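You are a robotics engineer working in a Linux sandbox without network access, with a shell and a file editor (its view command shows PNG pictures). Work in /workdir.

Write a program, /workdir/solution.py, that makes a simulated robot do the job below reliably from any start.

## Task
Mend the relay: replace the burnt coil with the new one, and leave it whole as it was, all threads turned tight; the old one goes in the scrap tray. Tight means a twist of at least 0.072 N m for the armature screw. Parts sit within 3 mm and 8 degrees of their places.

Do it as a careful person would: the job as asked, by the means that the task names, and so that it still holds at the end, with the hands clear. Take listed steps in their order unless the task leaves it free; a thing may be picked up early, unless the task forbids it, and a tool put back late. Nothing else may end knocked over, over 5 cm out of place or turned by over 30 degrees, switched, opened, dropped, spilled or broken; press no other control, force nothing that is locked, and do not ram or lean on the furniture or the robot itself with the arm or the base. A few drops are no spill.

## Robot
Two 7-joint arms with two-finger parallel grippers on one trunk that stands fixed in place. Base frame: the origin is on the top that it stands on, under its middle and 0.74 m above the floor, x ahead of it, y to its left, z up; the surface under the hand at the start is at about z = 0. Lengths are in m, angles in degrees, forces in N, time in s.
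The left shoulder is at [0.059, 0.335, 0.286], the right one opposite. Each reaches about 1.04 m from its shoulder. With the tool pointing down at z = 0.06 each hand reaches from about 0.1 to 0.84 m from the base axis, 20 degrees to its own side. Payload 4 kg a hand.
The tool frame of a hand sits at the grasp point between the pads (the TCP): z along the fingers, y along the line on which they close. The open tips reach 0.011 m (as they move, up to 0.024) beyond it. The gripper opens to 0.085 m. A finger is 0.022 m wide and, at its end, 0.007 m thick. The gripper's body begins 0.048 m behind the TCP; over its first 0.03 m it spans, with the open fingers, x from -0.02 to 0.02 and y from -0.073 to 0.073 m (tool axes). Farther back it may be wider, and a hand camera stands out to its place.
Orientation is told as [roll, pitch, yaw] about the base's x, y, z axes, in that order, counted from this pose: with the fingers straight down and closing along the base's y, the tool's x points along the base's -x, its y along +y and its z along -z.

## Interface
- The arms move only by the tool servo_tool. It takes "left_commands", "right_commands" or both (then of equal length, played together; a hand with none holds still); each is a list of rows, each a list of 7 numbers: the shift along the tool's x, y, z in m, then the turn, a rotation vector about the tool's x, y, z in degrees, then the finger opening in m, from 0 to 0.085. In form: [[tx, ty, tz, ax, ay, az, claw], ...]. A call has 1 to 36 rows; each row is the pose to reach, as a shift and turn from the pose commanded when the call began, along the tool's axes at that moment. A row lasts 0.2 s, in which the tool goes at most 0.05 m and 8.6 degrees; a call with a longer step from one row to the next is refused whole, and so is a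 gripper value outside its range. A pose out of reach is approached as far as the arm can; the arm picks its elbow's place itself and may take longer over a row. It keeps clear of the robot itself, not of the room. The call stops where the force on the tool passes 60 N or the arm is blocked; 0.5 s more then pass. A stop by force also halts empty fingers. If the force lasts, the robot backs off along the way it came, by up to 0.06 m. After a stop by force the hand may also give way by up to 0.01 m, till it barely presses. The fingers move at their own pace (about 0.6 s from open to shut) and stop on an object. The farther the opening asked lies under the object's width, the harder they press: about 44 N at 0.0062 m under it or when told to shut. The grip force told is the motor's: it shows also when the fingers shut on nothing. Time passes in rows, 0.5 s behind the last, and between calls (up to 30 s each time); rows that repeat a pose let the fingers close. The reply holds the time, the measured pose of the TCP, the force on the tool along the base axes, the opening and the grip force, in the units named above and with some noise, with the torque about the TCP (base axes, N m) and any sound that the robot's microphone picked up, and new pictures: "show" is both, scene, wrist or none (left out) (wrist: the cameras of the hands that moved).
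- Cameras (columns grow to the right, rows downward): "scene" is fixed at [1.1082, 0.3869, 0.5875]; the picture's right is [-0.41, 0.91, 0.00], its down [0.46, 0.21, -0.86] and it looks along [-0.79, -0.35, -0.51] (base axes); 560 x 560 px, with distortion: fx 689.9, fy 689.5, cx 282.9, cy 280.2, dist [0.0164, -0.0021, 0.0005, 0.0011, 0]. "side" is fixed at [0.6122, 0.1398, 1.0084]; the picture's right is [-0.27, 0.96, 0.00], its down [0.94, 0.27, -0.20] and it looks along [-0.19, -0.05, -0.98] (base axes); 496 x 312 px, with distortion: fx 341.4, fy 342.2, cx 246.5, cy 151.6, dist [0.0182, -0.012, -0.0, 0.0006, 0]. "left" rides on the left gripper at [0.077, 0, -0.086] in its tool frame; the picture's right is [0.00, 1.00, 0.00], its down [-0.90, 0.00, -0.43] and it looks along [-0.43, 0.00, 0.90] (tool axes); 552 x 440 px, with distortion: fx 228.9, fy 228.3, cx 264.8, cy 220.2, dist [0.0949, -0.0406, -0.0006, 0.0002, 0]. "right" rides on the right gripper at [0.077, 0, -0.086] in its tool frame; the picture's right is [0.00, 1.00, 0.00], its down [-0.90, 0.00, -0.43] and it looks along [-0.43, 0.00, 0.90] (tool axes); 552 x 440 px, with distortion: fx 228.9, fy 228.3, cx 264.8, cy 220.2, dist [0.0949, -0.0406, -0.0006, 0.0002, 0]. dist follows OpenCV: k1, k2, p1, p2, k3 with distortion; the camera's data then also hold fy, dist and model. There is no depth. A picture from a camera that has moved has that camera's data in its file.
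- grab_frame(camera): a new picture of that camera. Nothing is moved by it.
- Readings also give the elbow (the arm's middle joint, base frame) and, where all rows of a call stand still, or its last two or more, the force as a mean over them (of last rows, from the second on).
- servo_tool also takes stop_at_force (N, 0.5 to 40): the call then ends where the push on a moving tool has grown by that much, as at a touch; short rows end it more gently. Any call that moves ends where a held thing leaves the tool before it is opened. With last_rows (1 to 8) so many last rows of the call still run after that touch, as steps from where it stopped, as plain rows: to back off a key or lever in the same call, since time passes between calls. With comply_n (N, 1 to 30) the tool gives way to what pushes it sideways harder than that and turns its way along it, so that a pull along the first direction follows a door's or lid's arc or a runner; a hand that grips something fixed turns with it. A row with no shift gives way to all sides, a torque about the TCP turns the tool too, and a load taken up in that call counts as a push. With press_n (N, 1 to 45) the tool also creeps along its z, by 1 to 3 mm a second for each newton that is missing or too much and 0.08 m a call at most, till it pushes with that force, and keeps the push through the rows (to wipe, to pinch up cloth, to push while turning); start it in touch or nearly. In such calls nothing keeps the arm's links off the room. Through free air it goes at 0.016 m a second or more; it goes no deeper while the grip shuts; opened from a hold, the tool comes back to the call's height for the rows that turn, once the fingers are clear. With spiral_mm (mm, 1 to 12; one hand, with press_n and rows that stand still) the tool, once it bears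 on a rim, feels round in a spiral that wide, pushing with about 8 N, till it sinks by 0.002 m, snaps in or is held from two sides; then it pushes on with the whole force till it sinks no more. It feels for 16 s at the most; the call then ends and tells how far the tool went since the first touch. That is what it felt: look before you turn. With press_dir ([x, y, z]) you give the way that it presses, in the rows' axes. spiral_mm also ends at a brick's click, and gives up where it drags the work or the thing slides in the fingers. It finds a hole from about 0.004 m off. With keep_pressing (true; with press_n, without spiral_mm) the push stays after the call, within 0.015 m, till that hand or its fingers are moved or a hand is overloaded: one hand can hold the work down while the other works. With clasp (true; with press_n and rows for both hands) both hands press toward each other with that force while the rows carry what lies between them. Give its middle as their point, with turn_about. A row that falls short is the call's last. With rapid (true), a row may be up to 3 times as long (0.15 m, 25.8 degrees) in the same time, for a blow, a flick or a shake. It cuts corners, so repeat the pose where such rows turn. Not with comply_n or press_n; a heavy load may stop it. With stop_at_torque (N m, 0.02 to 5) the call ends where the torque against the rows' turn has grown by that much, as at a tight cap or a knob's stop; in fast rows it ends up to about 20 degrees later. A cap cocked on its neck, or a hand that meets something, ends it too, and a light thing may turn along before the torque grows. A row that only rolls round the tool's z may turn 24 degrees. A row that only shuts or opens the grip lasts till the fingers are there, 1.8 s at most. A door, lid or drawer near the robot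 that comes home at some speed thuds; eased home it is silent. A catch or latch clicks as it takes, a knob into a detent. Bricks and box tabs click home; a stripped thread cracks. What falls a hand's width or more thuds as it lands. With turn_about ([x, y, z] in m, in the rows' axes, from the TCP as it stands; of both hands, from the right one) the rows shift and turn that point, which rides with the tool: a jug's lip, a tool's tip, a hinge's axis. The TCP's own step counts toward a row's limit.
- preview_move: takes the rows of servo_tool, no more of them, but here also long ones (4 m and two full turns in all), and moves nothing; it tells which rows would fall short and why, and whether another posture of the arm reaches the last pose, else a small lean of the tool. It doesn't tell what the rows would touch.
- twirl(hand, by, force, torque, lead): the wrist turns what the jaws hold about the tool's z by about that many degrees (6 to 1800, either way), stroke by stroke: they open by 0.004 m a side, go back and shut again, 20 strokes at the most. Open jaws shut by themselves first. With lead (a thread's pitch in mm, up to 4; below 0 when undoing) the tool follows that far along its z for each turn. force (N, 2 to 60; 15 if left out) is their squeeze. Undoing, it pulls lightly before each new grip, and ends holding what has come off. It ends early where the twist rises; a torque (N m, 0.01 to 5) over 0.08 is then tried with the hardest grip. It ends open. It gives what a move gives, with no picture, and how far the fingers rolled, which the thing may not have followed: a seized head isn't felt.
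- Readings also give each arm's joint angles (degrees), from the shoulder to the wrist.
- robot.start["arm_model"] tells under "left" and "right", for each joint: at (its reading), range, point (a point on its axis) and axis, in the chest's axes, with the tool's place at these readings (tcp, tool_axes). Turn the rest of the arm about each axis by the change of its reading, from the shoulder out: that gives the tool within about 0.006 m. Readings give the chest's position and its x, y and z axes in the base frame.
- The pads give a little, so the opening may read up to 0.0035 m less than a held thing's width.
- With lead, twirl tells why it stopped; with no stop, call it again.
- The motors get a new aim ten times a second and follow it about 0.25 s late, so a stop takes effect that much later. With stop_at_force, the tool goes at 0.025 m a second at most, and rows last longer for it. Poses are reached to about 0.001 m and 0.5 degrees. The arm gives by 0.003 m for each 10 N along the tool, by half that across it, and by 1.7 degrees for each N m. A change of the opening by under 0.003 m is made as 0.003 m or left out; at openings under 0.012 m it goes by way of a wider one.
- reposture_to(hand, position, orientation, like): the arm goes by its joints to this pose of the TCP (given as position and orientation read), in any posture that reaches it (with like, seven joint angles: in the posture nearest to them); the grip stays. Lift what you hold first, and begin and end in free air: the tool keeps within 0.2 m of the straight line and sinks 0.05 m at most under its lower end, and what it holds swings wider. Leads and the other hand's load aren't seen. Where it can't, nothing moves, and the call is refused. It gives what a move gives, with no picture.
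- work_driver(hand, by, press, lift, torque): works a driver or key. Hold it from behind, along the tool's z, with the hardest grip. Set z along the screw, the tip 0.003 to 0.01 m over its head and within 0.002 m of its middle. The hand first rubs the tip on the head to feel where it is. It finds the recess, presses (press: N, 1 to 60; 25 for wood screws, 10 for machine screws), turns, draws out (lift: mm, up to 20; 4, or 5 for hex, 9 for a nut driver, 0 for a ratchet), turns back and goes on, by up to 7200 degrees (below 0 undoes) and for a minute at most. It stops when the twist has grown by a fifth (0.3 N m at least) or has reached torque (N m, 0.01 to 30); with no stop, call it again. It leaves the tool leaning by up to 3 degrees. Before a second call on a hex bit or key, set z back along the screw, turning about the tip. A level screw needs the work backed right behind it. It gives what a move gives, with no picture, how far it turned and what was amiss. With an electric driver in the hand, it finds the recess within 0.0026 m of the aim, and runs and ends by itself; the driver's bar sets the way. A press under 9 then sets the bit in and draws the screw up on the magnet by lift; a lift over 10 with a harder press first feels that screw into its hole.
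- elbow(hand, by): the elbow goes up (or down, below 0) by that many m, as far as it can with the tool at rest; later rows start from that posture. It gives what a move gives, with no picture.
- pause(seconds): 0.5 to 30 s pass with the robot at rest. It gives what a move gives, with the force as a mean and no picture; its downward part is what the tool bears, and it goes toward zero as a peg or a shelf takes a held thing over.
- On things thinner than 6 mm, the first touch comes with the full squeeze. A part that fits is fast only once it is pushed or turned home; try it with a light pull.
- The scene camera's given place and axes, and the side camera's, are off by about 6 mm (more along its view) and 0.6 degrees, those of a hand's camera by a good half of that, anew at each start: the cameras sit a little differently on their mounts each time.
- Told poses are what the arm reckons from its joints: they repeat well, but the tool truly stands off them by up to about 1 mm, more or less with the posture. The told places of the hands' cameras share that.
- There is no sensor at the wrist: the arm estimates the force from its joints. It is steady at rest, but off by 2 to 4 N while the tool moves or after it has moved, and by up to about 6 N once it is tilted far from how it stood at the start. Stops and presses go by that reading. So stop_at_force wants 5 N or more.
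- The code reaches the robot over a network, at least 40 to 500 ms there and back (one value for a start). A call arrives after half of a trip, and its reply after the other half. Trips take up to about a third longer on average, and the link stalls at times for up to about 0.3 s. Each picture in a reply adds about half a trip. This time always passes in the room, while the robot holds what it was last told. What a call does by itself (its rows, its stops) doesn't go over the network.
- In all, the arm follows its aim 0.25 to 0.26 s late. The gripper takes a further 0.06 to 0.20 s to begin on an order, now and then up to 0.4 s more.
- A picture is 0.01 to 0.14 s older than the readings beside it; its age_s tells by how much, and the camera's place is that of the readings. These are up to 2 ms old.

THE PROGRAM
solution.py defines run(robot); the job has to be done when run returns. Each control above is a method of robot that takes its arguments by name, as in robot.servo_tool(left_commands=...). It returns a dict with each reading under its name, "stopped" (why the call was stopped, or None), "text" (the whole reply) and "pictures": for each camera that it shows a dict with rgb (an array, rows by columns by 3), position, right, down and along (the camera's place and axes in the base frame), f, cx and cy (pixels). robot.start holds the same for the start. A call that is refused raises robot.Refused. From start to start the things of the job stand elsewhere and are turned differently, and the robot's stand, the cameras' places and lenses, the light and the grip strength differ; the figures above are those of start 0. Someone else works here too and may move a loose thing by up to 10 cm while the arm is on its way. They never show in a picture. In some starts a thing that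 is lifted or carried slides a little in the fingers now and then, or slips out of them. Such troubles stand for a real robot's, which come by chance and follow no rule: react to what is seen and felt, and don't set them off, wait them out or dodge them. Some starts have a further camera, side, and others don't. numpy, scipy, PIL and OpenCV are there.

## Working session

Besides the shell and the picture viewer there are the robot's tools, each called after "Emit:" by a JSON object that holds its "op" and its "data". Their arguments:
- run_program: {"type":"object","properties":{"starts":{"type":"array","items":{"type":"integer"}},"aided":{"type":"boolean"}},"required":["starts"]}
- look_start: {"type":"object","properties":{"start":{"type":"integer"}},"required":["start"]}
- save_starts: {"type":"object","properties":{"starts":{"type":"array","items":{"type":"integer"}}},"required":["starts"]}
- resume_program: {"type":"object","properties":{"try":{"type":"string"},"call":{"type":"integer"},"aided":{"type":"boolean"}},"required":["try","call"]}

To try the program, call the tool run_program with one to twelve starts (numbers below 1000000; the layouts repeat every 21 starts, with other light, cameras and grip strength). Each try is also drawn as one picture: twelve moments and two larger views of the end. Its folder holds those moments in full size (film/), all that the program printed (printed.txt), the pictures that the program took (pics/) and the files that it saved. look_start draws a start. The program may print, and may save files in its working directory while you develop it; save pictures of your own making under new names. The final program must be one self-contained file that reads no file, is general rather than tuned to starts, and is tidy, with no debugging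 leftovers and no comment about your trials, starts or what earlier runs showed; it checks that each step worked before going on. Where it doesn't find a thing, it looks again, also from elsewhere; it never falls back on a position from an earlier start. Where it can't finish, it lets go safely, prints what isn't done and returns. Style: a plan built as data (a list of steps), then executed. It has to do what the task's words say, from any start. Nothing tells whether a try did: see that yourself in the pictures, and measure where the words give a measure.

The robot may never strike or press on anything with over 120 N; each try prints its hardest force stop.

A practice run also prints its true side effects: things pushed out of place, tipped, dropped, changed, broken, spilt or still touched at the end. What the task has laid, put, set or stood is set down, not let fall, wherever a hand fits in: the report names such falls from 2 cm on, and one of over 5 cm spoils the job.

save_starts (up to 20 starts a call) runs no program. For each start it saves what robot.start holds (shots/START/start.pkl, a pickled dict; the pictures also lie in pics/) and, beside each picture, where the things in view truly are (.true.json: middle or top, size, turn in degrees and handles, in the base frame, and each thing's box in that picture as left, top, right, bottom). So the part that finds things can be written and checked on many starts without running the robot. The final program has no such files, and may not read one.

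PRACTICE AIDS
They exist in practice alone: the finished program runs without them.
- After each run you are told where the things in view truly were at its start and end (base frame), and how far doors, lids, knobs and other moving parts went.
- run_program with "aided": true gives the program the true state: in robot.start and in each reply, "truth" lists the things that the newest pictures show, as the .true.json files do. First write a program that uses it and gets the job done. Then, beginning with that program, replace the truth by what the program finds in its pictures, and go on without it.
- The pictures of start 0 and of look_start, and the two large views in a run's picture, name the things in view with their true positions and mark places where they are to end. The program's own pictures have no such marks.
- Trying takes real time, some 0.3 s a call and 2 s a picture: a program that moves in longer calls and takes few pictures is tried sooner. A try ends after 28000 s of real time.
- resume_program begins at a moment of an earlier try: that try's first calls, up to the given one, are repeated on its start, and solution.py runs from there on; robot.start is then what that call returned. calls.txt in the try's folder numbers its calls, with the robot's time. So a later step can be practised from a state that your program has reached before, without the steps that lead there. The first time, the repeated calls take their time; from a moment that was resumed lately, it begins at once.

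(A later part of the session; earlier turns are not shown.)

```bash
cd /workdir && cat dev/m_find.py; ls runs/083_start157 runs/083_start157/pics | head -150; tail -30 runs/083_start157/calls.txt
```

```text
# ---------------------------------------------------------------- finding things

def best_of(fits):
    return max(fits, key=lambda fit: fit[0], default=(0, None))


def about(part, pose, change, axes=np.eye(3)):
    """The pose after a change that is given in these axes, about the part's middle."""
    pivot = frame(apply(pose, part.middle), axes)
    return pivot @ change @ inv(pivot) @ pose


def lean_of(pose):
    """The rotation vector that brings the pose's most upright axis to plumb."""
    axis = pose[:3, abs(pose[2, :3]).argmax()]
    return np.degrees(np.cross(axis * np.sign(axis[2]), (0, 0, 1)))


def pixel_size(view, point):
    return max(apply(inv(view.pose), point)[2], 0.05) / view.focal[0]


def ranked(part, view, poses, span, others=(), axes=np.eye(3)[:2]):
    """Each pose, shifted by up to span to where it looks most like the part, with that likeness; best first."""
    found = []
    for pose in poses:
        shifts = grid(span, 2.5 * pixel_size(view, apply(pose, part.middle)), axes)
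        scores = view.likeness(part, pose, shifts, others)
        found.append((scores.max(), frame(shifts[scores.argmax()]) @ pose))
    return sorted(found, key=lambda item: -item[0])


def refine(part, view, pose, freedom, others=(), axes=np.eye(3)):
    """The pose fitted to the edges, free by so much along and about the axes, and its likeness."""
    def place(x):
        return about(part, pose, nudge(x), axes)

    sighting = view, part.solids, place, [(part.unseen, pose), *others]
    pose = place(fit_edges([sighting], freedom, faint=max(part.faint, 0.3)))
    return view.likeness(part, pose, others=others)[0], pose


def turn_step(part, view, point):
    return min(15.0, math.degrees(5 * pixel_size(view, point) / norm(part.high - part.low) * 2))


def guesses(part, rest, view, top, near, radius):
    """Poses in this rest, turned every way, that put the part's mark on a patch of its colour.

    The clear cover is tried all over the bare table, and the armature's blank underside on all that is grey.
    """
    blank = isinstance(part.solids[-1], Underside) and rest[2, 2] < -0.9
    mark = apply(rest, part.middle if part.clear or blank else part.mark)
    if part.clear or blank:
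        tint, step, around = ('steel', 0.018, 0) if blank else ('green', 0.06, 0.03)
        points = vec(*near[:2], top + mark[2] * (1 + blank)) + grid(min(radius, 0.36), step)
        points = points[view.sees(points)]
        points = points[view.tints[tint][view.cells(points, grid(around, 0.03))].mean(0) > 0.4]
        points[:, 2] = top + mark[2]
    else:
        found = [(view.on_level([pixel], top + mark[2])[0], area) for pixel, area in view.blobs(part.colour)]
        points = [p for p, area in found if 0.3 < math.sqrt(area) * pixel_size(view, p) / part.patch < 1.7]
    period = part.period if abs(rest[2, 2]) > 0.99 or part.clear else 360
    return [flat(*point, yaw) @ frame(-mark) @ rest for point in points if norm(point[:2] - near[:2]) < radius
            for yaw in np.arange(0, period, turn_step(part, view, point))]


def calibrate(hand, relay, views):
    """Find how the hand's camera sits on its mount from views of the relay; gives the relay's pose too."""
    pose, rows = relay.pose.copy(), []
    seen = np.concatenate([ranked(relay, view, [pose], 0.024)[0][1][:2, 3] for view in views])
    for R in (view.pose[:3, :3] for view in views):
        rows.append(np.c_[np.eye(2), np.outer(R[:2, 2], R[2, :2] / R[2, 2]) - R[:2, :2]])
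    pose[0, 3], pose[1, 3], right, lower = np.linalg.lstsq(np.vstack(rows), seen, rcond=None)[0]
    hand.mount = hand.mount @ shift(right, lower)

    def through(view, x):
        return view.pose @ inv(nudge(x[6:])) @ inv(view.pose)

    for reaches, pads in (((7, 6, 5, 4, 3), []), ((4, 3, 2, 2), []), ((3, 3, 2, 1.5, 1.5), views[::2])):
        sightings = [(v, relay.solids, lambda x, v=v: through(v, x) @ pose @ nudge(x), [(relay.unseen, pose)])
                     for v in views]
        sightings += [(v, PADS, lambda x, v=v: through(v, x) @ v.tool, None) for v in pads]
        x = fit_edges(sightings, [0.005, 0.005, 0.0015, 0, 0, 2] + [0.004] * 3 + [0.5] * 3, reaches)
        pose, hand.mount = pose @ nudge(x), hand.mount @ nudge(x[6:])
    return min(view.likeness(relay, pose)[0] for view in views), pose


def in_fingers(part, view, held):
    """The part's pose in the tool's frame, changed only if it has clearly slid or pivoted between the pads."""
    axes = view.tool[:3, :3]
    step = turn_step(part, view, view.tool[:3, 3])
    poses = [view.tool @ turn(y=a) @ held for a in np.arange(-round(35 / step), round(35 / step) + 1) * step]
    starts = [view.tool @ held] + [pose for _, pose in ranked(part, view, poses, 0.014, axes=axes.T[::2])[:3]]
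    fits = [refine(part, view, pose, (0.003, 0.0005, 0.003, 0.5, 4, 0.5), axes=axes) for pose in starts]
    score, pose = best_of(fits)
    if score > max(view.likeness(part, starts[0])[0] + 0.13, part.sure):
        return inv(view.tool) @ pose
    return held


def pinched(part, held, round_side):
    """The part's pose in the tool's frame once the pads have centred and squared it."""
    normal = held[1, :3] * ((1, 1, 0) if round_side else abs(held[1, :3]) == abs(held[1, :3]).max())
    R = rot(*np.degrees(np.cross(held[:3, :3] @ normal / norm(normal), (0, 1, 0)))) @ held[:3, :3]
    return frame(apply(held, part.middle) * (1, 0, 1) - R @ part.middle, R)


def driver_in_hand(tip):
    """The pose in the tool's frame of a driver that is held from behind and has its tip here."""
    return frame(tip, rot(*np.degrees([-tip[1], tip[0], 0]) / tip[2]) @ rot(0, 0, -90))


def tip_off(view, tool, tip):
    """How far from this point in the tool's frame a driver's tip shows: sideways, and up.

    It is told by the step from the dark end to the bright shaft, which shows before any background.
    """
    near = apply(tool, tip * (1 - 0.0145 / norm(tip)))
    u, v = np.meshgrid(*[np.linspace(-8, 8, 161)] * 2)
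    dark = cv2.GaussianBlur(np.float32((abs(u) < 1.8) & (v < 0)), None, 7)
    mask = (abs(u) < np.where((v < 0) & (v > -5), 3.2, 1.5)) & (v < 6)
    axes = upright_axes(view, near)
    score, step = best_match(view, near, 0.005, -dark, mask, axes)
    return axes @ (step - near) if score > 0.6 else vec(0.005, 0.005)


def locate_tip(sightings, tip):
    """How surely and where a driver's tip shows, from pairs of a view and the pose of the hand that holds it."""
    shaft = Part('shaft', BLADE[:2] + [Round(2.8, (-55, -15.4), rims=(False, True))])
    shifts, found = grid(0.02, 0.001, np.eye(3)), []
    shifts = shifts[(abs(shifts) < (0.0055, 0.0025, 1)).all(1)]
    for start in tip * (1, 0, 1) + grid(0.04, 0.01, np.eye(3)[:1]):
        scores = np.mean([view.likeness(shaft, tool @ driver_in_hand(start), shifts @ tool[:3, :3].T)
                          for view, tool in sightings], 0)
        scores -= 0.06 * np.tanh(np.linalg.norm(start + shifts - tip, axis=1) / 0.006)
        found.append((scores.max(), start + shifts[scores.argmax()]))
    score, tip = best_of(found)
    rows, offs = [np.diag([0.1, 0.1, 0.1, 0.4])], [np.zeros(4)]
    for view, tool in sightings:
        ray = apply(tool, tip) - view.pose[:3, 3]
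        axes = upright_axes(view, apply(tool, tip))
        axes[1, :2] = -ray[:2] * ray[2] / (ray[:2] @ ray[:2])
        rows.append(np.c_[0.91 * axes @ tool[:3, :3], (1, 0)])
        offs.append(tip_off(view, tool, tip))
    return score, tip + np.linalg.lstsq(np.vstack(rows), np.concatenate(offs), rcond=None)[0][:3]


def tab_contrast(view, side):
    """How clearly a row of three tabs shows under the edge of a coil's foot that faces along the side's x."""
    across, height = np.meshgrid(np.linspace(-0.0095, 0.0095, 39), np.linspace(0.001, 0.005, 9))
    points = np.stack([np.full_like(across, 0.015), across, height], -1)
    profile = sample(view.soft, view.project(apply(side, points))).mean(0)
    u = across[0] / 0.0124
    terms = np.c_[np.cos(2 * np.pi * u), np.ones_like(u), u, u * u]
    return norm(np.linalg.lstsq(terms, profile, rcond=None)[0][0])


def section(view, point, span, axes=np.eye(3)[:2]):
    """The picture as it falls on a plane through a point (a level one, unless axes are given), in steps of 0.1 mm."""
    offsets = grid(span, 0.0001, axes)
    side = round(math.sqrt(len(offsets)))
    return sample(view.soft.mean(2), view.project(point + offsets).reshape(side, side, 2))[..., 0]


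def best_match(view, near, span, model, mask, axes=np.eye(3)[:2]):
    """How well a model of a section shows within span of a point, and where."""
    picture = section(view, near, span + 0.0001 * (len(model) // 2), axes)
    scores = cv2.matchTemplate(picture, np.float32(model), cv2.TM_CCOEFF_NORMED, mask=np.float32(mask))
    scores = np.nan_to_num(scores, nan=0, posinf=0)
    return scores.max(), near + grid(span, 0.0001, axes)[scores.argmax()]


def radii(span):
    """How far each point of a section lies from its middle."""
    return np.hypot(*np.meshgrid(*[np.linspace(-span, span, round(span / 0.00005) + 1)] * 2))


def head_from_above(view, near, model):
    """How well the screw's head, of which a section is given, shows on the level of a point near it, and where.

    The contrast has to agree as well as the pattern, which tells the head from an empty hole.
    """
    picture, disc = section(view, near, 0.0115), radii(0.0045) < 0.0045
    model = model - model[disc].mean()

    def mean(image, weights=1):
        return cv2.matchTemplate(np.float32(image), np.float32(weights * disc / disc.sum()), cv2.TM_CCORR)

    scores = 2 * mean(picture, model) / (mean(picture ** 2) - mean(picture) ** 2 + model[disc].var())
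    return scores.max(), near + grid(0.007, 0.0001)[scores.argmax()]


def head_section(view, near):
    """A section of the screw's head that shows near a point, centred on the bright rim round its recess."""
    radius = radii(0.004)
    _, middle = best_match(view, near, 0.0015, ramp(radius, 0.0022, 0.0034), abs(radius - 0.0027) < 0.0011)
    return section(view, middle, 0.0045)


def hole_from_above(view, near, span):
    """How well an empty hole shows in a bright plate on the level of a point near it, and where."""
    return best_match(view, near, 0.002, ramp(radii(span), 0.0017, 0.003), radii(span) < span)


def upright_axes(view, point):
    """The axes of the upright plane through a point that faces the camera."""
    across = np.cross((0, 0, 1), point - view.pose[:3, 3])
    return np.array([across / norm(across), (0, 0, 1)])


def head_from_side(view, near):
    """How well the dark flank of an upright screw's head shows near a point, and where the head's top is."""
    way = view.pose[:3, 3] - near
    slope = way[2] / norm(way[:2])
    u, v = np.meshgrid(*[np.linspace(-8, 8, 161)] * 2)
    drop = -v - slope * np.sqrt(np.maximum(3.8 ** 2 - u * u, 0))
    flank = np.float32((abs(u) < 3.8) & (drop > 0.7) & (drop < 4))
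    blurred = cv2.GaussianBlur(flank, None, 8)
    mask = (blurred > 0.01) & (np.hypot(u, v / slope) > 2.8) & ((abs(u) > 2.6) | (drop < 3.5))
    return best_match(view, near, 0.005, -blurred, mask, upright_axes(view, near))
runs/083_start157:
calls.txt
film
film.png
pics
printed.txt
solution.py

runs/083_start157/pics:
000_left.json
000_left.png
000_right.json
000_right.png
000_scene.json
000_scene.png
000_side.json
000_side.png
004_left.json
004_left.png
007_left.json
007_left.png
010_left.json
010_left.png
013_left.json
013_left.png
014_left.json
014_left.png
016_left.json
016_left.png
017_left.json
017_left.png
019_left.json
019_left.png
041_left.json
041_left.png
045_left.json
045_left.png
046_left.json
046_left.png
047_left.json
047_left.png
049_left.json
049_left.png
050_left.json
050_left.png
056_right.json
056_right.png
057_right.json
057_right.png
058_right.json
058_right.png
060_right.json
060_right.png
061_right.json
061_right.png
065_right.json
065_right.png
066_right.json
066_right.png
070_right.json
070_right.png
076_right.json
076_right.png
092_right.json
092_right.png
094_right.json
094_right.png
097_right.json
097_right.png
099_right.json
099_right.png
104_right.json
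104_right.png
110_right.json
110_right.png
118_right.json
118_right.png
127_right.json
127_right.png
136_right.json
136_right.png
142_right.json
142_right.png
151_right.json
151_right.png
160_right.json
160_right.png
168_right.json
168_right.png
176_right.json
176_right.png
184_right.json
184_right.png
191_right.json
191_right.png
199_right.json
199_right.png
205_right.json
205_right.png
214_right.json
214_right.png
220_right.json
220_right.png
237_right.json
237_right.png
243_right.json
243_right.png
249_left.json
249_left.png
250_left.json
250_left.png
254_left.json
254_left.png
257_left.json
257_left.png
259_left.json
259_left.png
268_left.json
268_left.png
272_left.json
272_left.png
276_left.json
276_left.png
281_left.json
281_left.png
282_left.json
282_left.png
288_left.json
288_left.png
294_left.json
294_left.png
295_left.json
295_left.png
301_left.json
301_left.png
304_left.json
304_left.png
309_left.json
309_left.png
310_left.json
310_left.png
316_left.json
316_left.png
323_left.json
323_left.png
327_left.json
327_left.png
333_left.json
333_left.png
345_left.json
456 1201.1 s servo_tool
457 1202.3 s servo_tool
458 1206.4 s servo_tool
459 1207.8 s servo_tool
460 1209.2 s servo_tool
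461 1210.5 s servo_tool
462 1218.8 s reposture_to
463 1219.7 s servo_tool
464 1220.7 s servo_tool
465 1229.3 s servo_tool
466 1233.4 s reposture_to
467 1234.4 s servo_tool
468 1235.4 s servo_tool
469 1237.7 s servo_tool
470 1245.0 s reposture_to
471 1246.0 s servo_tool
472 1247.0 s servo_tool
473 1249.0 s servo_tool
474 1254.5 s reposture_to
475 1255.5 s servo_tool
476 1266.6 s reposture_to
477 1267.6 s servo_tool
478 1273.5 s reposture_to
479 1274.5 s servo_tool
480 1277.9 s reposture_to
481 1278.9 s servo_tool
482 1281.5 s reposture_to
483 1282.5 s servo_tool
484 1292.8 s reposture_to
485 1293.8 s servo_tool
```

```bash
cd /workdir && cat dev/m_bench.py
```

```text
# ---------------------------------------------------------------- finding, taking and putting

LEVEL = (0.004, 0.004, 0, 0, 0, 5)
FREE = (0.004, 0.004, 0.004, 5, 5, 5)
LEANS = [turn(14 * math.cos(a), 14 * math.sin(a)) for a in np.arange(8) * np.pi / 4]
AHEAD = vec(0.48, 0.1, 0)
STATIONS = [down((0.6, 0.17, 0.28), 10, -15), down((0.32, 0.17, 0.32)), down((0.36, 0.17, 0.33), 180)]
RIGHT_REST = down((0.42, -0.29, 0.42), 180)
DRIVER_GRIP = down((-0.019, 0, 0.026), 180)
# By the head, with the shank standing out beside the pads; or end to end, to get it away from an edge.
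SCREW_GRIPS = [down((x, y, SHUT_TIPS + 0.001), yaw)
               for x, y, yaw in ((0.0175, 0, 180), (0.0065, 0.007, 90), (0.0065, -0.007, 90))]
HANDLE_WIDTH = 0.029
APPROACH = 0.14

# The TCP's height over an upright part's foot, the opening to come with and the width to expect.
GRIPS = {'cover': (0.05, WIDE, 0.055), 'armature': (0.0255, 0.045, 0.022),
         'burnt coil': (0.04, 0.055, 0.034), 'new coil': (0.026, 0.06, 0.036)}


class Bench:
    """What is known of the things on the table, and how the hands handle them."""

    def __init__(self, robot):
        self.link = Link(robot)
        self.left, self.right = Hand(self.link, 'left'), Hand(self.link, 'right')
        self.parts = make_parts()
        (self.relay, self.cover, self.armature, self.screw,
         self.burnt, self.coil, self.driver, self.tray) = self.parts.values()
        self.overviews, self.failed_grips = [], []

    @property
    def top(self):
        return 0 if self.relay.pose is None else self.relay.pose[2, 3]

    def seat(self, part):
        return self.relay.pose @ SEATS[part.name]

    def seated(self, part):
        """Whether the part's pose is that of its place in the relay."""
        if part.name not in SEATS:
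            return False
        miss = inv(self.seat(part)) @ part.pose
        return norm(miss[:3, 3]) < 0.004 and miss[2, 2] > 0.99 and abs(wrap(heading(miss), part.period)) < 8

    def besides(self, part):
        return [p for p in self.parts.values() if p is not part and p.state != 'lost']

    def in_front(self, part, pose):
        """The shapes that may hide the part, leaving out the one that it is in."""
        def contains(other):
            point = apply(inv(other.pose) @ pose, part.middle)
            return (point > other.low).all() and (point < other.high).all()

        return [([*p.solids, *p.unseen], p.pose) for p in self.besides(part) if not contains(p)]

    def in_work_area(self, point):
        """Whether a point is over the table and not at the leaflet, which shows pictures of the parts."""
        aside = point[1] - self.relay.pose[1, 3]
        return aside < 0.3 and (aside > -0.19 or point[0] < 0.38)

    def relief(self, part, margin):
        return Relief(self.besides(part), self.top, margin)

    # ------------------------------------------------------------ seeing

    def may_lean(self, part):
        return part.state in ('loose', 'lost') and part in (self.armature, self.burnt, self.coil, self.driver)

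    def fit(self, part, view, pose):
        """The likeness and pose of the part's edges in a view; it leans no other way unless it clearly does."""
        others = self.in_front(part, pose)
        level = refine(part, view, pose, LEVEL, others)
        if not self.may_lean(part):
            return level
        tilted = refine(part, view, level[1], FREE, others)
        return tilted if tilted[0] > level[0] + 0.03 else level

    def match(self, part, view, pose):
        """The likeness and pose of the part in a view, close to this pose. A loose one may be raised or propped up."""
        others, centre = self.in_front(part, pose), apply(pose, part.middle)
        kinds, starts = [[pose]], [pose]
        if self.may_lean(part) and part.twin is not None:
            plumb, ray = about(part, pose, turn(*lean_of(pose))), centre - view.pose[:3, 3]
            plumb, twin = sorted((plumb, plumb @ part.twin), key=lambda level: level[2, 2] < -0.5)

            def raised(level, height):
                foot = apply(level, part.points)[:, 2].min() - self.top
                return frame(ray * (height - foot) / ray[2]) @ level

            kinds += [[raised(plumb, 0)], [raised(plumb, 0.008)]]
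            kinds += [[about(part, raised(plumb, 0.004), lean) for lean in LEANS[i::2]] for i in (0, 1)]
            kinds += [[raised(twin, height)] for height in (0, 0.008)]
        step = turn_step(part, view, centre)
        for kind in kinds:
            square = part.period == 90 and abs(kind[0][2, 2]) > 0.99 and part.state != 'fitted'
            yaws = np.arange(-45, 45, step) if square else step * np.arange(-2, 3)
            turned = [about(part, start, turn(z=yaw)) for start in kind for yaw in yaws]
            starts.append(ranked(part, view, turned, 0.012, others)[0][1])
        fits = [self.fit(part, view, start) for start in starts]
        upright = 0 if pose[2, 2] < -0.5 and part.state == 'loose' else 0.04
        return max(fits, key=lambda fit: fit[0] - 0.004 * min(norm(lean_of(fit[1])), 14) + upright * fit[1][2, 2])

    def search(self, part, view, near, radius, wrong=()):
        """The likeness and pose of what looks most like the part in a view, away from places known to be wrong."""
        others = [p for p in self.besides(part) if p.state != 'parked' or part.tiny and not p.clear]
        reliefs = [Relief([p for p in others if p is not but], self.top, 0.004) for but in (None, self.relay)]
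        seats = [self.seat(part)] if part.colour and part.name in SEATS else []
        core, found = (part.points + part.middle) / 2, []

        def has_room(pose):
            in_relay = any(norm((pose - seat)[:3, 3]) < 0.022 for seat in seats)
            return reliefs[in_relay].sunk(apply(pose, core)) < 0.01 and not (part.tiny and on_blade(pose))

        def on_blade(pose):
            x, y, z = apply(inv(self.driver.pose) @ pose, part.middle)
            return math.hypot(x, y) < 0.011 and -0.11 < z < 0.005

        for rest in part.rests:
            poses, tried, fits = guesses(part, rest, view, self.top, near, radius), [*wrong] * 3, []
            if part is not self.relay and part is not self.tray:
                poses = [pose for pose in poses if self.in_work_area(apply(pose, part.middle))]
            if rest is STILL:
                poses += [seat for seat in seats if view.sees(apply(seat, [part.middle]))]
            for _, pose in ranked(part, view, poses, 0.03 if part.clear else 0.015):
                centre = apply(pose, part.middle)
                if has_room(pose) and sum(norm(centre - other) < 0.03 for other in tried) < 3:
                    tried.append(centre)
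                    fits.append(self.fit(part, view, pose))
                if len(fits) == 6:
                    break
            score, pose = best_of(fits)
            if score > 0.5 * part.sure:
                closer = self.match(part, view, pose)
                score, pose = closer if has_room(closer[1]) else (score, pose)
            found.append((score * (1 if rest is part.rests[0] or part.clear or part.tiny else 0.85), pose))
        return best_of(found)

    def accept(self, part, score, pose):
        if score > part.sure:
            part.pose = pose
            part.state = 'fitted' if self.seated(part) else 'loose'
        return score > part.sure

    def vantages(self, point, distance, rolls):
        """Poses from which the left camera sees a point, the hand keeping to the open part of the table."""
        target = vec(max(point[0], 0.3), max(point[1], AHEAD[1]), point[2])
        poses = [self.left.aimed(target, distance, self.left.leaning(target, roll=roll)) for roll in rolls]
        return [pose for pose in poses if self.left.reaches(pose)]

    def look_close(self, goals):
        """The left camera's view from the best of these poses, raised till the hand is clear of everything."""
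        goal = goals[self.best(self.left, goals, WIDE, None)]
        self.left.go(shift(z=max(self.relief(None, 0.01).sunk(apply(goal, hand_points(WIDE))) + 0.01, 0)) @ goal)
        return self.left.look()

    def find(self, part):
        """Look for a lost part, first around where it was, then all over the table; two views have to agree."""
        if part.state != 'lost':
            return
        left, plan, wrong, doubtful = self.left, [], [], []
        self.make_room(left)
        near = AHEAD if part.pose is None else vec(*part.centre[:2], self.top)
        if part is self.cover and norm(near - self.relay.pose[:3, 3]) < 0.05:
            high = self.feel_cover(self.seat(part), 0.09)
            if high > 0.005 and self.failed_grips:
                self.brush_cover_off()
                high = self.feel_cover(self.seat(part), 0.09)
            if high > -0.005:
                part.pose, part.state = shift(z=high) @ self.seat(part), 'fitted'
                return
        left.opening = WIDE
        if part.pose is not None:
            plan = [(pose, near, 0.25) for pose in self.vantages(near, 0.25 if part.tiny else 0.33, (0, -70, 70))]
        aside = [shift(0.04, 0.07) @ station @ turn(z=-40) for station in STATIONS]
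        plan += [(pose, near if part.clear else AHEAD, 0.6) for pose in STATIONS[::-1] + aside]
        for station, around, radius in plan:
            left.go(station)
            score, pose = self.search(part, left.look(), around, radius, wrong)
            if score > 0.8 * part.sure:
                wrong.append(apply(pose, part.middle))
                for vantage in self.vantages(wrong[-1], 0.24, (35, -35, 70)):
                    left.go(vantage)
                    doubtful.append(self.match(part, left.look(), pose))
                    if self.accept(part, *doubtful[-1]):
                        return
                    score, pose = best_of([(score, pose), self.search(part, left.view, wrong[-1], 0.04)])
        score, pose = best_of(doubtful)
        if not self.accept(part, 1.2 * score, pose):
            raise Stuck(f'the {part.name} is nowhere to be seen')

    def feel_cover(self, pose, leeway):
        """How much higher than the top of a cover at this pose the shut fingers meet something."""
        left = self.left
        middle = flat(*apply(pose, self.cover.middle), heading(pose))
        touches = [middle @ down((-0.02, 0, self.cover.middle[2] + SHUT_TIPS), yaw) for yaw in (180, 0)]
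        touch = touches[self.best(left, touches, 0, self.cover)]
        left.opening = 0
        left.go(shift(z=leeway + 0.02) @ touch)
        left.move(shift(z=leeway) @ touch, rest=3)
        high = left.touch_down(touch[2, 3])
        left.slide(leeway - high, 0.01)
        left.opening = WIDE
        return high

    def brush_cover_off(self):
        """Push gently at a cover that hangs askew on top of the relay, passing just over the armature."""
        left, level = self.left, self.seat(self.cover) @ down((0, 0, self.cover.high[2] + SHUT_TIPS + 0.004), 180)
        left.opening = 0
        left.move(shift(0, -0.06, 0.086) @ level, rest=3)
        left.advance(shift(y=-0.06) @ level)
        left.advance(shift(y=0.13) @ left.pose)

    def follow(self, part, view):
        """Bring the part's pose up to date from a view; gives how far it is from where it was thought to be.

        Where the hand has put the armature is known better than a picture shows it.
        """
        before = part.centre
        score, pose = self.match(part, view, part.pose)
        if score < part.sure:
            state, part.state = part.state, 'loose'
            wider, elsewhere = self.search(part, view, before, 0.16)
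            if wider > max(part.sure, score + 0.1):
                pose = elsewhere
            elif score > 0.7 * part.sure:
                part.state = state
            else:
                part.lose()
                raise Retry(f'the {part.name} is not where it was')
        in_place = np.linalg.norm(apply(pose, part.points) - apply(part.pose, part.points), axis=1).max() < 0.002
        if not (part is self.armature and part.state == 'parked' and in_place):
            part.pose = pose
        return norm(part.centre - before)

    def measure(self, hand):
        """Look at the relay from all round, to learn its pose as this arm reckons it and how the camera sits."""
        self.make_room(hand)
        hand.opening = WIDE
        target, views = apply(self.relay.pose, (0, 0, 0.04)), []
        for roll, lean, distance in ((150, 10, 0.27), (60, 5, 0.2), (-30, 15, 0.2), (-120, 5, 0.2), (-120, 20, 0.28)):
            goal = hand.aimed(target, distance, hand.leaning(target, lean, roll))
            if not views:
                hand.go(goal)
            views.append(hand.look(goal))
        mount = hand.mount
        score, pose = calibrate(hand, self.relay, views)
        if score < self.relay.sure:
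            hand.mount = mount
            raise Retry(f'the {hand.side} camera does not show the relay clearly')
        if hand is self.left:
            self.relay.pose = pose
            for part in self.parts.values():
                if part.state == 'fitted':
                    part.pose = self.seat(part)
        else:
            hand.offset = hand.offset + (pose - self.relay.pose)[:3, 3]
        return views

    # ------------------------------------------------------------ handling

    def make_room(self, hand):
        """Take the other hand out of this one's way."""
        if hand is self.left:
            other, goal = self.right, RIGHT_REST
        else:
            other, goal = self.left, down((0.48, self.relay.pose[1, 3] + 0.33, 0.3), 180)
        if norm((other.pose - goal)[:3, 3]) > 0.02:
            other.rise(0.2)
            if other is self.right:
                if other.pose[0, 3] > 0.3 or other.read('joint angles')[5] < 0:
                    other.rise(0.34)
                    other.unbend()
                else:
                    other.travel(down((0.34, -0.12, 0.38), 180))
            other.travel(goal)

    def troubles(self, hand, goals, width, part, approach):
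        """For each tool pose: whether it is out of reach, how much it is hindered, and whether the arm is cramped."""
        relief, points = self.relief(part, 0.006), hand_points(width)

        def trouble(goal):
            way = goal, above_all(goal @ shift(z=-approach))
            tries = sum(norm((goal - grip)[:3, 3]) < 0.012 and norm(rotvec(inv(grip) @ goal)) < 15
                        for grip in self.failed_grips)
            sunk = max(math.ceil(relief.sunk(apply(goal, points)) / 0.004), 0)
            return not all(map(hand.reaches, way)), sunk + 3 * tries, hand.cramped(goal)

        return [trouble(goal) for goal in goals]

    def best(self, hand, goals, width, part, approach=0):
        """Which of these tool poses, given in order of preference, the arm takes with the least trouble."""
        troubles = self.troubles(hand, goals, width, part, approach)
        return troubles.index(min(troubles))

    def bother(self, hand, part, grips):
        """Whether the best grip of this kind is out of reach, and how much it is hindered."""
        goals, opening, _ = grips(hand, part)
        return min(self.troubles(hand, goals, opening, part, APPROACH))[:2]

    def fallen(self, part):
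        return part not in (self.driver, self.screw) and part.pose[2, 2] < 0.8

    def grips(self, hand, part):
        """Ways to take the part as it lies: tool poses, the opening to come with and the width to expect."""
        pose = part.pose
        if part is self.driver:
            grip = pose @ inv(part.rests[0]) @ DRIVER_GRIP
            return [grip @ shift(-back) @ turn(z=roll) @ turn(y=lean) for lean in (0, 25, -25)
                    for back in (0, 0.03, 0.055) for roll in (0, 180)], 0.05, HANDLE_WIDTH
        if part is self.screw and pose[2, 2] < -0.9:
            point = (*part.centre[:2], self.top + SHUT_TIPS + 0.003)
            return [down(point, yaw) @ shift(0.006) for yaw in (180, 90, 270)], 0.02, 0.0075
        if part is self.screw:
            return [pose @ inv(part.rests[0]) @ grip for grip in SCREW_GRIPS], 0.02, 0.0105
        if self.fallen(part):
            return self.righting_grips(part)
        if part.state == 'loose' and part in (self.coil, self.burnt):
            point = apply(pose, (0, 0, 0.033))
            return [frame(point, rot(0, 0, swing) @ hand.leaning(point)) @ shift(z=-0.006)
                    for swing in (0, 25, -25, 55, -55, 90, -90, 180)], 0.06, 0.034
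        height, opening, width = GRIPS[part.name]
        yaws = (0, 180) if part is self.armature else (180, 0)
        return [pose @ down((0, 0, height), yaw) for yaw in yaws], opening, width

    def righting_grips(self, part):
        """Grips on a fallen part, the hand leaning toward the side that is to be up after a quarter turn."""
        x, y, z = part.pose[:3, :3].T
        if part is self.cover:
            size = part.high - part.low
            ups, width = ([z, -z], size[1]) if abs(x[2]) > 0.7 else ([x, -x], size[1 if z[2] < -0.7 else 2])
            corners = [np.round(part.pose[:3, :3].T @ (up + (0, 0, 1))) for up in ups]
            points = [apply(part.pose, part.middle + corner * (size / 2 - 0.014)) for corner in corners]
        else:
            ups, width = [z] if z[2] > -0.6 else [y, -y], 0.07 if part is self.armature else 0.034
            points = [part.centre if part is self.armature else apply(part.pose, (0, 0, 0.032))] * 2
        goals = [down(point, math.degrees(math.atan2(-up[1], -up[0])), -30) for point, up in zip(points, ups)]
        return self.off_the_floor(part, goals, width)

    def plumb_grips(self, hand, part):
        """Grips that take a fallen part as it lies to a better place: across its narrow side, or leaning out to it."""
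        size, axes = part.high - part.low, part.pose[:3, :3]
        outward = hand.leaning(part.centre)[:2, 2]
        across = np.where((abs(axes[2]) < 0.7) & (size < 0.075), size + 0.2 * abs(outward @ axes[:2]), 1).argmin()
        point = (*part.centre[:2], apply(part.pose, part.points)[:, 2].max() - 0.014)
        yaw = math.degrees(math.atan2(axes[1, across], axes[0, across]))
        leans = (0, 25, 45) if norm(outward) > 0.01 else (0,)
        goals = [down(point, yaw + roll, lean) for lean in leans for roll in (90, -90)]
        return self.off_the_floor(part, goals, size[across])

    def off_the_floor(self, part, goals, width):
        """These grips, drawn back till the fingers clear what the part lies on."""
        floor = max(self.top, apply(part.pose, part.points)[:, 2].min()) + 0.002
        tool = hand_points(width)
        goals = [goal @ shift(z=max(floor - apply(goal, tool)[:, 2].min(), 0) / goal[2, 2]) for goal in goals]
        return goals, min(width + 0.028, WIDE), width

    def pushes(self, hand, part):
        """Ways to push a part toward open table, the best first: where the shut fingers start, and their way."""
        relief, body, tool = self.relief(part, 0.004), apply(part.pose, part.points), hand_points(0)
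        others, options = np.vstack([apply(p.pose, p.points) for p in self.besides(part)]), []
        for yaw, aside in itertools.product(range(0, 360, 15), (0, 0.012, -0.012, 0.024, -0.024)):
            line = flat(*part.centre[:2], self.top, yaw) @ shift(y=aside)
            (x, y, _), way = apply(inv(line), body).T, 0.04 * line[:3, 0]
            if y.min() > -0.01 or y.max() < 0.01 or relief.sunk(body + way) > 0.004:
                continue
            end, behind = part.centre + way, x[abs(y) < 0.013].min() - 0.015
            room = min(np.linalg.norm((others - end)[:, :2], axis=1).min(), self.relay.pose[1, 3] + 0.3 - end[1], 0.1)
            for roll in (0, 90, 180, 270):
                start = line @ down((behind, 0, SHUT_TIPS), roll)
                if max(relief.sunk(apply(start, tool) + done * way) for done in (0, 1)) < 0.008:
                    options.append((hand.cramped(start) + (abs(aside) - behind) / 2 - room, start, way))
        return ((start, way) for _, start, way in sorted(options, key=lambda option: option[0])
                if hand.reaches(above_all(start)) and hand.reaches(frame(way) @ start))

    def nudge(self, hand, start, way):
        hand.opening = 0
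        hand.go(shift(z=0.05) @ start)
        hand.advance(shift(z=0.014) @ start)
        hand.touch_down(start[2, 3])
        hand.slide(0.002, 0.001)
        hand.advance(frame(way) @ hand.pose)
        hand.advance(frame((0, 0, 0.06) - way / 8) @ hand.pose)

    def pick(self, hand, part):
        """Close the hand on the part, following it with the camera on the way in."""
        self.find(part)
        self.make_room(hand)
        if part.period <= 180 and part.pose[0, 0] < 0 and part.pose[2, 2] > 0.8:
            part.pose = part.pose @ turn(z=180)
        fallen = self.fallen(part)
        hemmed_in = fallen and self.bother(hand, part, self.plumb_grips) < self.bother(hand, part, self.grips)
        grips = self.plumb_grips if hemmed_in else self.grips
        if self.failed_grips and part.state != 'fitted' and self.bother(hand, part, grips)[1] > 2:
            for push in self.pushes(hand, part):
                self.failed_grips = []
                part.lose()
                self.nudge(hand, *push)
                raise Retry(f'the {part.name} had to be pushed clear')
        goals, opening, width = grips(hand, part)
        state, fixed = part.state, part.state == 'fitted' and part is not self.armature
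        proper = state == 'fitted' or state == 'parked' and part is self.driver
        choice = 0 if proper else self.best(hand, goals, opening, part, APPROACH)

        def goal():
            now = grips(hand, part)[0]
            if fallen:
                return min(now, key=lambda grip: norm(rotvec(inv(goals[choice]) @ grip)))
            return now[choice]

        def look(*goals, **options):
            before = goal()
            moved = self.follow(part, hand.look(*goals, **options))
            changed = (part.state, self.fallen(part)) != (state, fallen)
            if moved > 0.02 or changed or norm(rotvec(inv(before) @ goal())) > 50:
                raise Retry(f'the {part.name} has been moved')

        hand.opening = WIDE
        self.failed_grips.append(goal())
        hand.go(goal() @ shift(z=-APPROACH))
        if not fixed:
            look()
        if not fixed and part is self.cover and abs(part.pose[2, 2]) > 0.8:
            hollow = self.feel_cover(part.pose, 0.015) < -0.005
            look(goal() @ shift(z=-APPROACH))
            if hollow == (part.pose[2, 2] > 0):
                part.pose = about(part, part.pose, turn(x=180), part.pose[:3, :3])
                raise Retry('the cover stands the other way up')
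        hand.opening, self.failed_grips[-1] = opening, goal()
        if not fixed:
            look(goal() @ shift(z=-0.05), **({} if proper else {'stop_at_force': 15}))
        hand.move(goal() @ shift(z=-0.05), rest=1)
        if not hand.advance(goal() @ shift(z=-0.001)):
            if not fixed or part is self.cover:
                part.lose()
            raise Retry(f'the fingers met something on their way to the {part.name}')
        hand.settle(goal())
        if not (fixed or part.clear or part.tiny):
            look()
            if norm((goal() - hand.pose)[:3, 3]) > 0.006:
                self.failed_grips.pop()
                raise Retry(f'the {part.name} has shifted')
        if part is self.armature:
            hand.close_in(goal(), width)
        if not hand.close(width, 0.012 if fixed and part is self.cover else 0.0045):
            part.lose()
            raise Retry(f'the grip on the {part.name} is not right')
        if not hemmed_in:
            self.failed_grips = []
        round_side = part is self.driver or state == 'loose' and part in (self.coil, self.burnt)
        hand.take(part, pinched(part, inv(hand.pose) @ part.pose, round_side))

    def review_hold(self, hand):
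        if hand.part not in (self.cover, self.screw):
            hand.held = in_fingers(hand.part, hand.look(), hand.held)

    def carry(self, hand, *goals):
        """Take what the hand holds to above the last goal, as low as the other things allow."""
        relief = self.relief(hand.part, 0.016)
        points = np.vstack([apply(hand.held, hand.part.points), hand_points(hand.width)])
        poses = [hand.pose] + hand.path(goals, 0.02, 7)
        heights = []
        for pose in poses:
            body = apply(pose, points)
            heights.append(pose[2, 3] + max(relief.sunk(body) + 0.016, self.top + 0.026 - body[:, 2].min()))
        heights[0], heights[-1] = max(heights[0], poses[0][2, 3]), max(heights[-1], poses[-1][2, 3] + 0.02)
        hill = np.minimum(np.maximum.accumulate(heights), np.maximum.accumulate(heights[::-1])[::-1])
        hand.move(*(at_height(pose, hill[max(i - 1, 0):i + 2].max()) for i, pose in enumerate(poses)), rest=1)

    def hover(self, hand, place):
        """Carry the held part over a place; gives the hand's pose that puts it there."""
        self.carry(hand, place @ inv(hand.held))
        held = hand.held
        self.review_hold(hand)
        if hand.held is not held:
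            self.carry(hand, place @ inv(hand.held))
        return place @ inv(hand.held)

    def bring(self, hand, place):
        """Carry the held part over a place and lower it till it touches; gives how much too high it stands."""
        return hand.lower(self.hover(hand, place))

    def release(self, hand, state, pose):
        """Let go, back off and give a view of the part."""
        part = hand.part
        hand.let_go()
        part.state, part.pose = state, pose
        hand.back_off(0.05)
        hand.opening = WIDE
        return hand.look(hand.pose @ shift(z=-0.04))

    def spot(self, hand, origin, tried):
        """A pose for the held part, laid as at origin, on bare table beside the relay and away from those tried."""
        part, (x, y) = hand.part, self.relay.pose[:2, 3]
        wish = {self.coil: (0.48, y + 0.19), self.cover: (0.62, y + 0.2), self.armature: (x + 0.02, y + 0.1),
                self.driver: (0.36, y + 0.13)}.get(part, (x - 0.06, y + 0.11))
        wish = vec(*wish, self.top)
        reliefs = [(self.relief(part, margin), weight) for margin, weight in ((0.007, 3), (0.02, 0.3), (0.035, 0.1))]
        reach = norm((part.high - part.low)[:2] if part is self.cover else part.high - part.low) / 2 + 0.005
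        disc = np.array([p for p in grid(reach, 0.006) if norm(p) < reach])
        gripper = np.vstack([hand_points(min(hand.width + 0.026, WIDE)), hand_points(WIDE) - (0, 0, 0.09)])

        def cost(spot):
            points = spot + disc
            seen = [view.clutter(points) for view in self.overviews if view.sees(points).all()]
            crowded = sum(weight for relief, weight in reliefs if relief.sunk(points) > 0.003)
            crowded += part.clear and self.screw.state == 'loose' and norm(spot - self.screw.centre) < 0.13
            return (norm(spot - wish) + 3 * min(seen, default=0.05) + crowded
                    + sum(norm(spot - apply(place, part.middle)) < 0.06 for place in tried))

        options = []
        for spot in wish + grid(0.24, 0.02):
            if 0.085 < spot[1] - y < 0.225 and 0.35 < spot[0] < 0.72:
                crowded = cost(spot)
                for yaw in (0, 90, 180, 270):
                    place = flat(*spot, yaw + 45 * (part is self.coil)) @ origin
                    goal = place @ inv(hand.held)
                    blocked = reliefs[0][0].sunk(apply(goal, gripper)) > 0.002 or hand.cramped(goal)
                    options.append((crowded + 2 * blocked + norm(rotvec(goal @ inv(hand.pose))) / 1000, place))

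        def can_be_righted(place):
            part.pose = place
            return not self.fallen(part) or not any(self.bother(hand, part, self.grips))

        for choosy in (True, False):
            for price, place in sorted(options, key=lambda option: option[0]):
                if choosy and price > 1:
                    break
                if all(hand.reaches(place @ inv(hand.held) @ shift(z=-back)) for back in (0, 0.1)):
                    if not choosy or can_be_righted(place):
                        return place
        raise Stuck(f'there is no place to put the {part.name}')

    def set_down(self, hand):
        """Put the held part on a bare spot, as nearly upright as the grip allows."""
        part, tried, high = hand.part, [], 0
        self.review_hold(hand)

        def trouble(rest):
            lean, _, plumb = (rest @ inv(hand.held))[2, :3]
            return plumb > -0.35 or lean < -0.7, rest is not part.rests[0], plumb < -0.7

        rest = min((part.rests[0], turn(y=90), turn(y=-90), turn(x=90), turn(x=-90), turn(x=180)), key=trouble)
        tool = rest @ inv(hand.held)
        lowest = min(apply(rest, part.points)[:, 2].min(), apply(tool, hand_points(hand.width))[:, 2].min() + 0.001)
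        origin = frame(-vec(*apply(rest, part.middle)[:2], lowest)) @ rest
        for _ in range(3):
            tried.append(self.spot(hand, origin, tried))
            before, high = high, self.bring(hand, tried[-1])
            if high < 0.004 or abs(high - before) < 0.002:
                break
        place = shift(z=self.top - apply(part.pose, part.points)[:, 2].min()) @ part.pose
        self.follow(part, self.release(hand, 'loose' if part is self.driver else 'parked', place))
```

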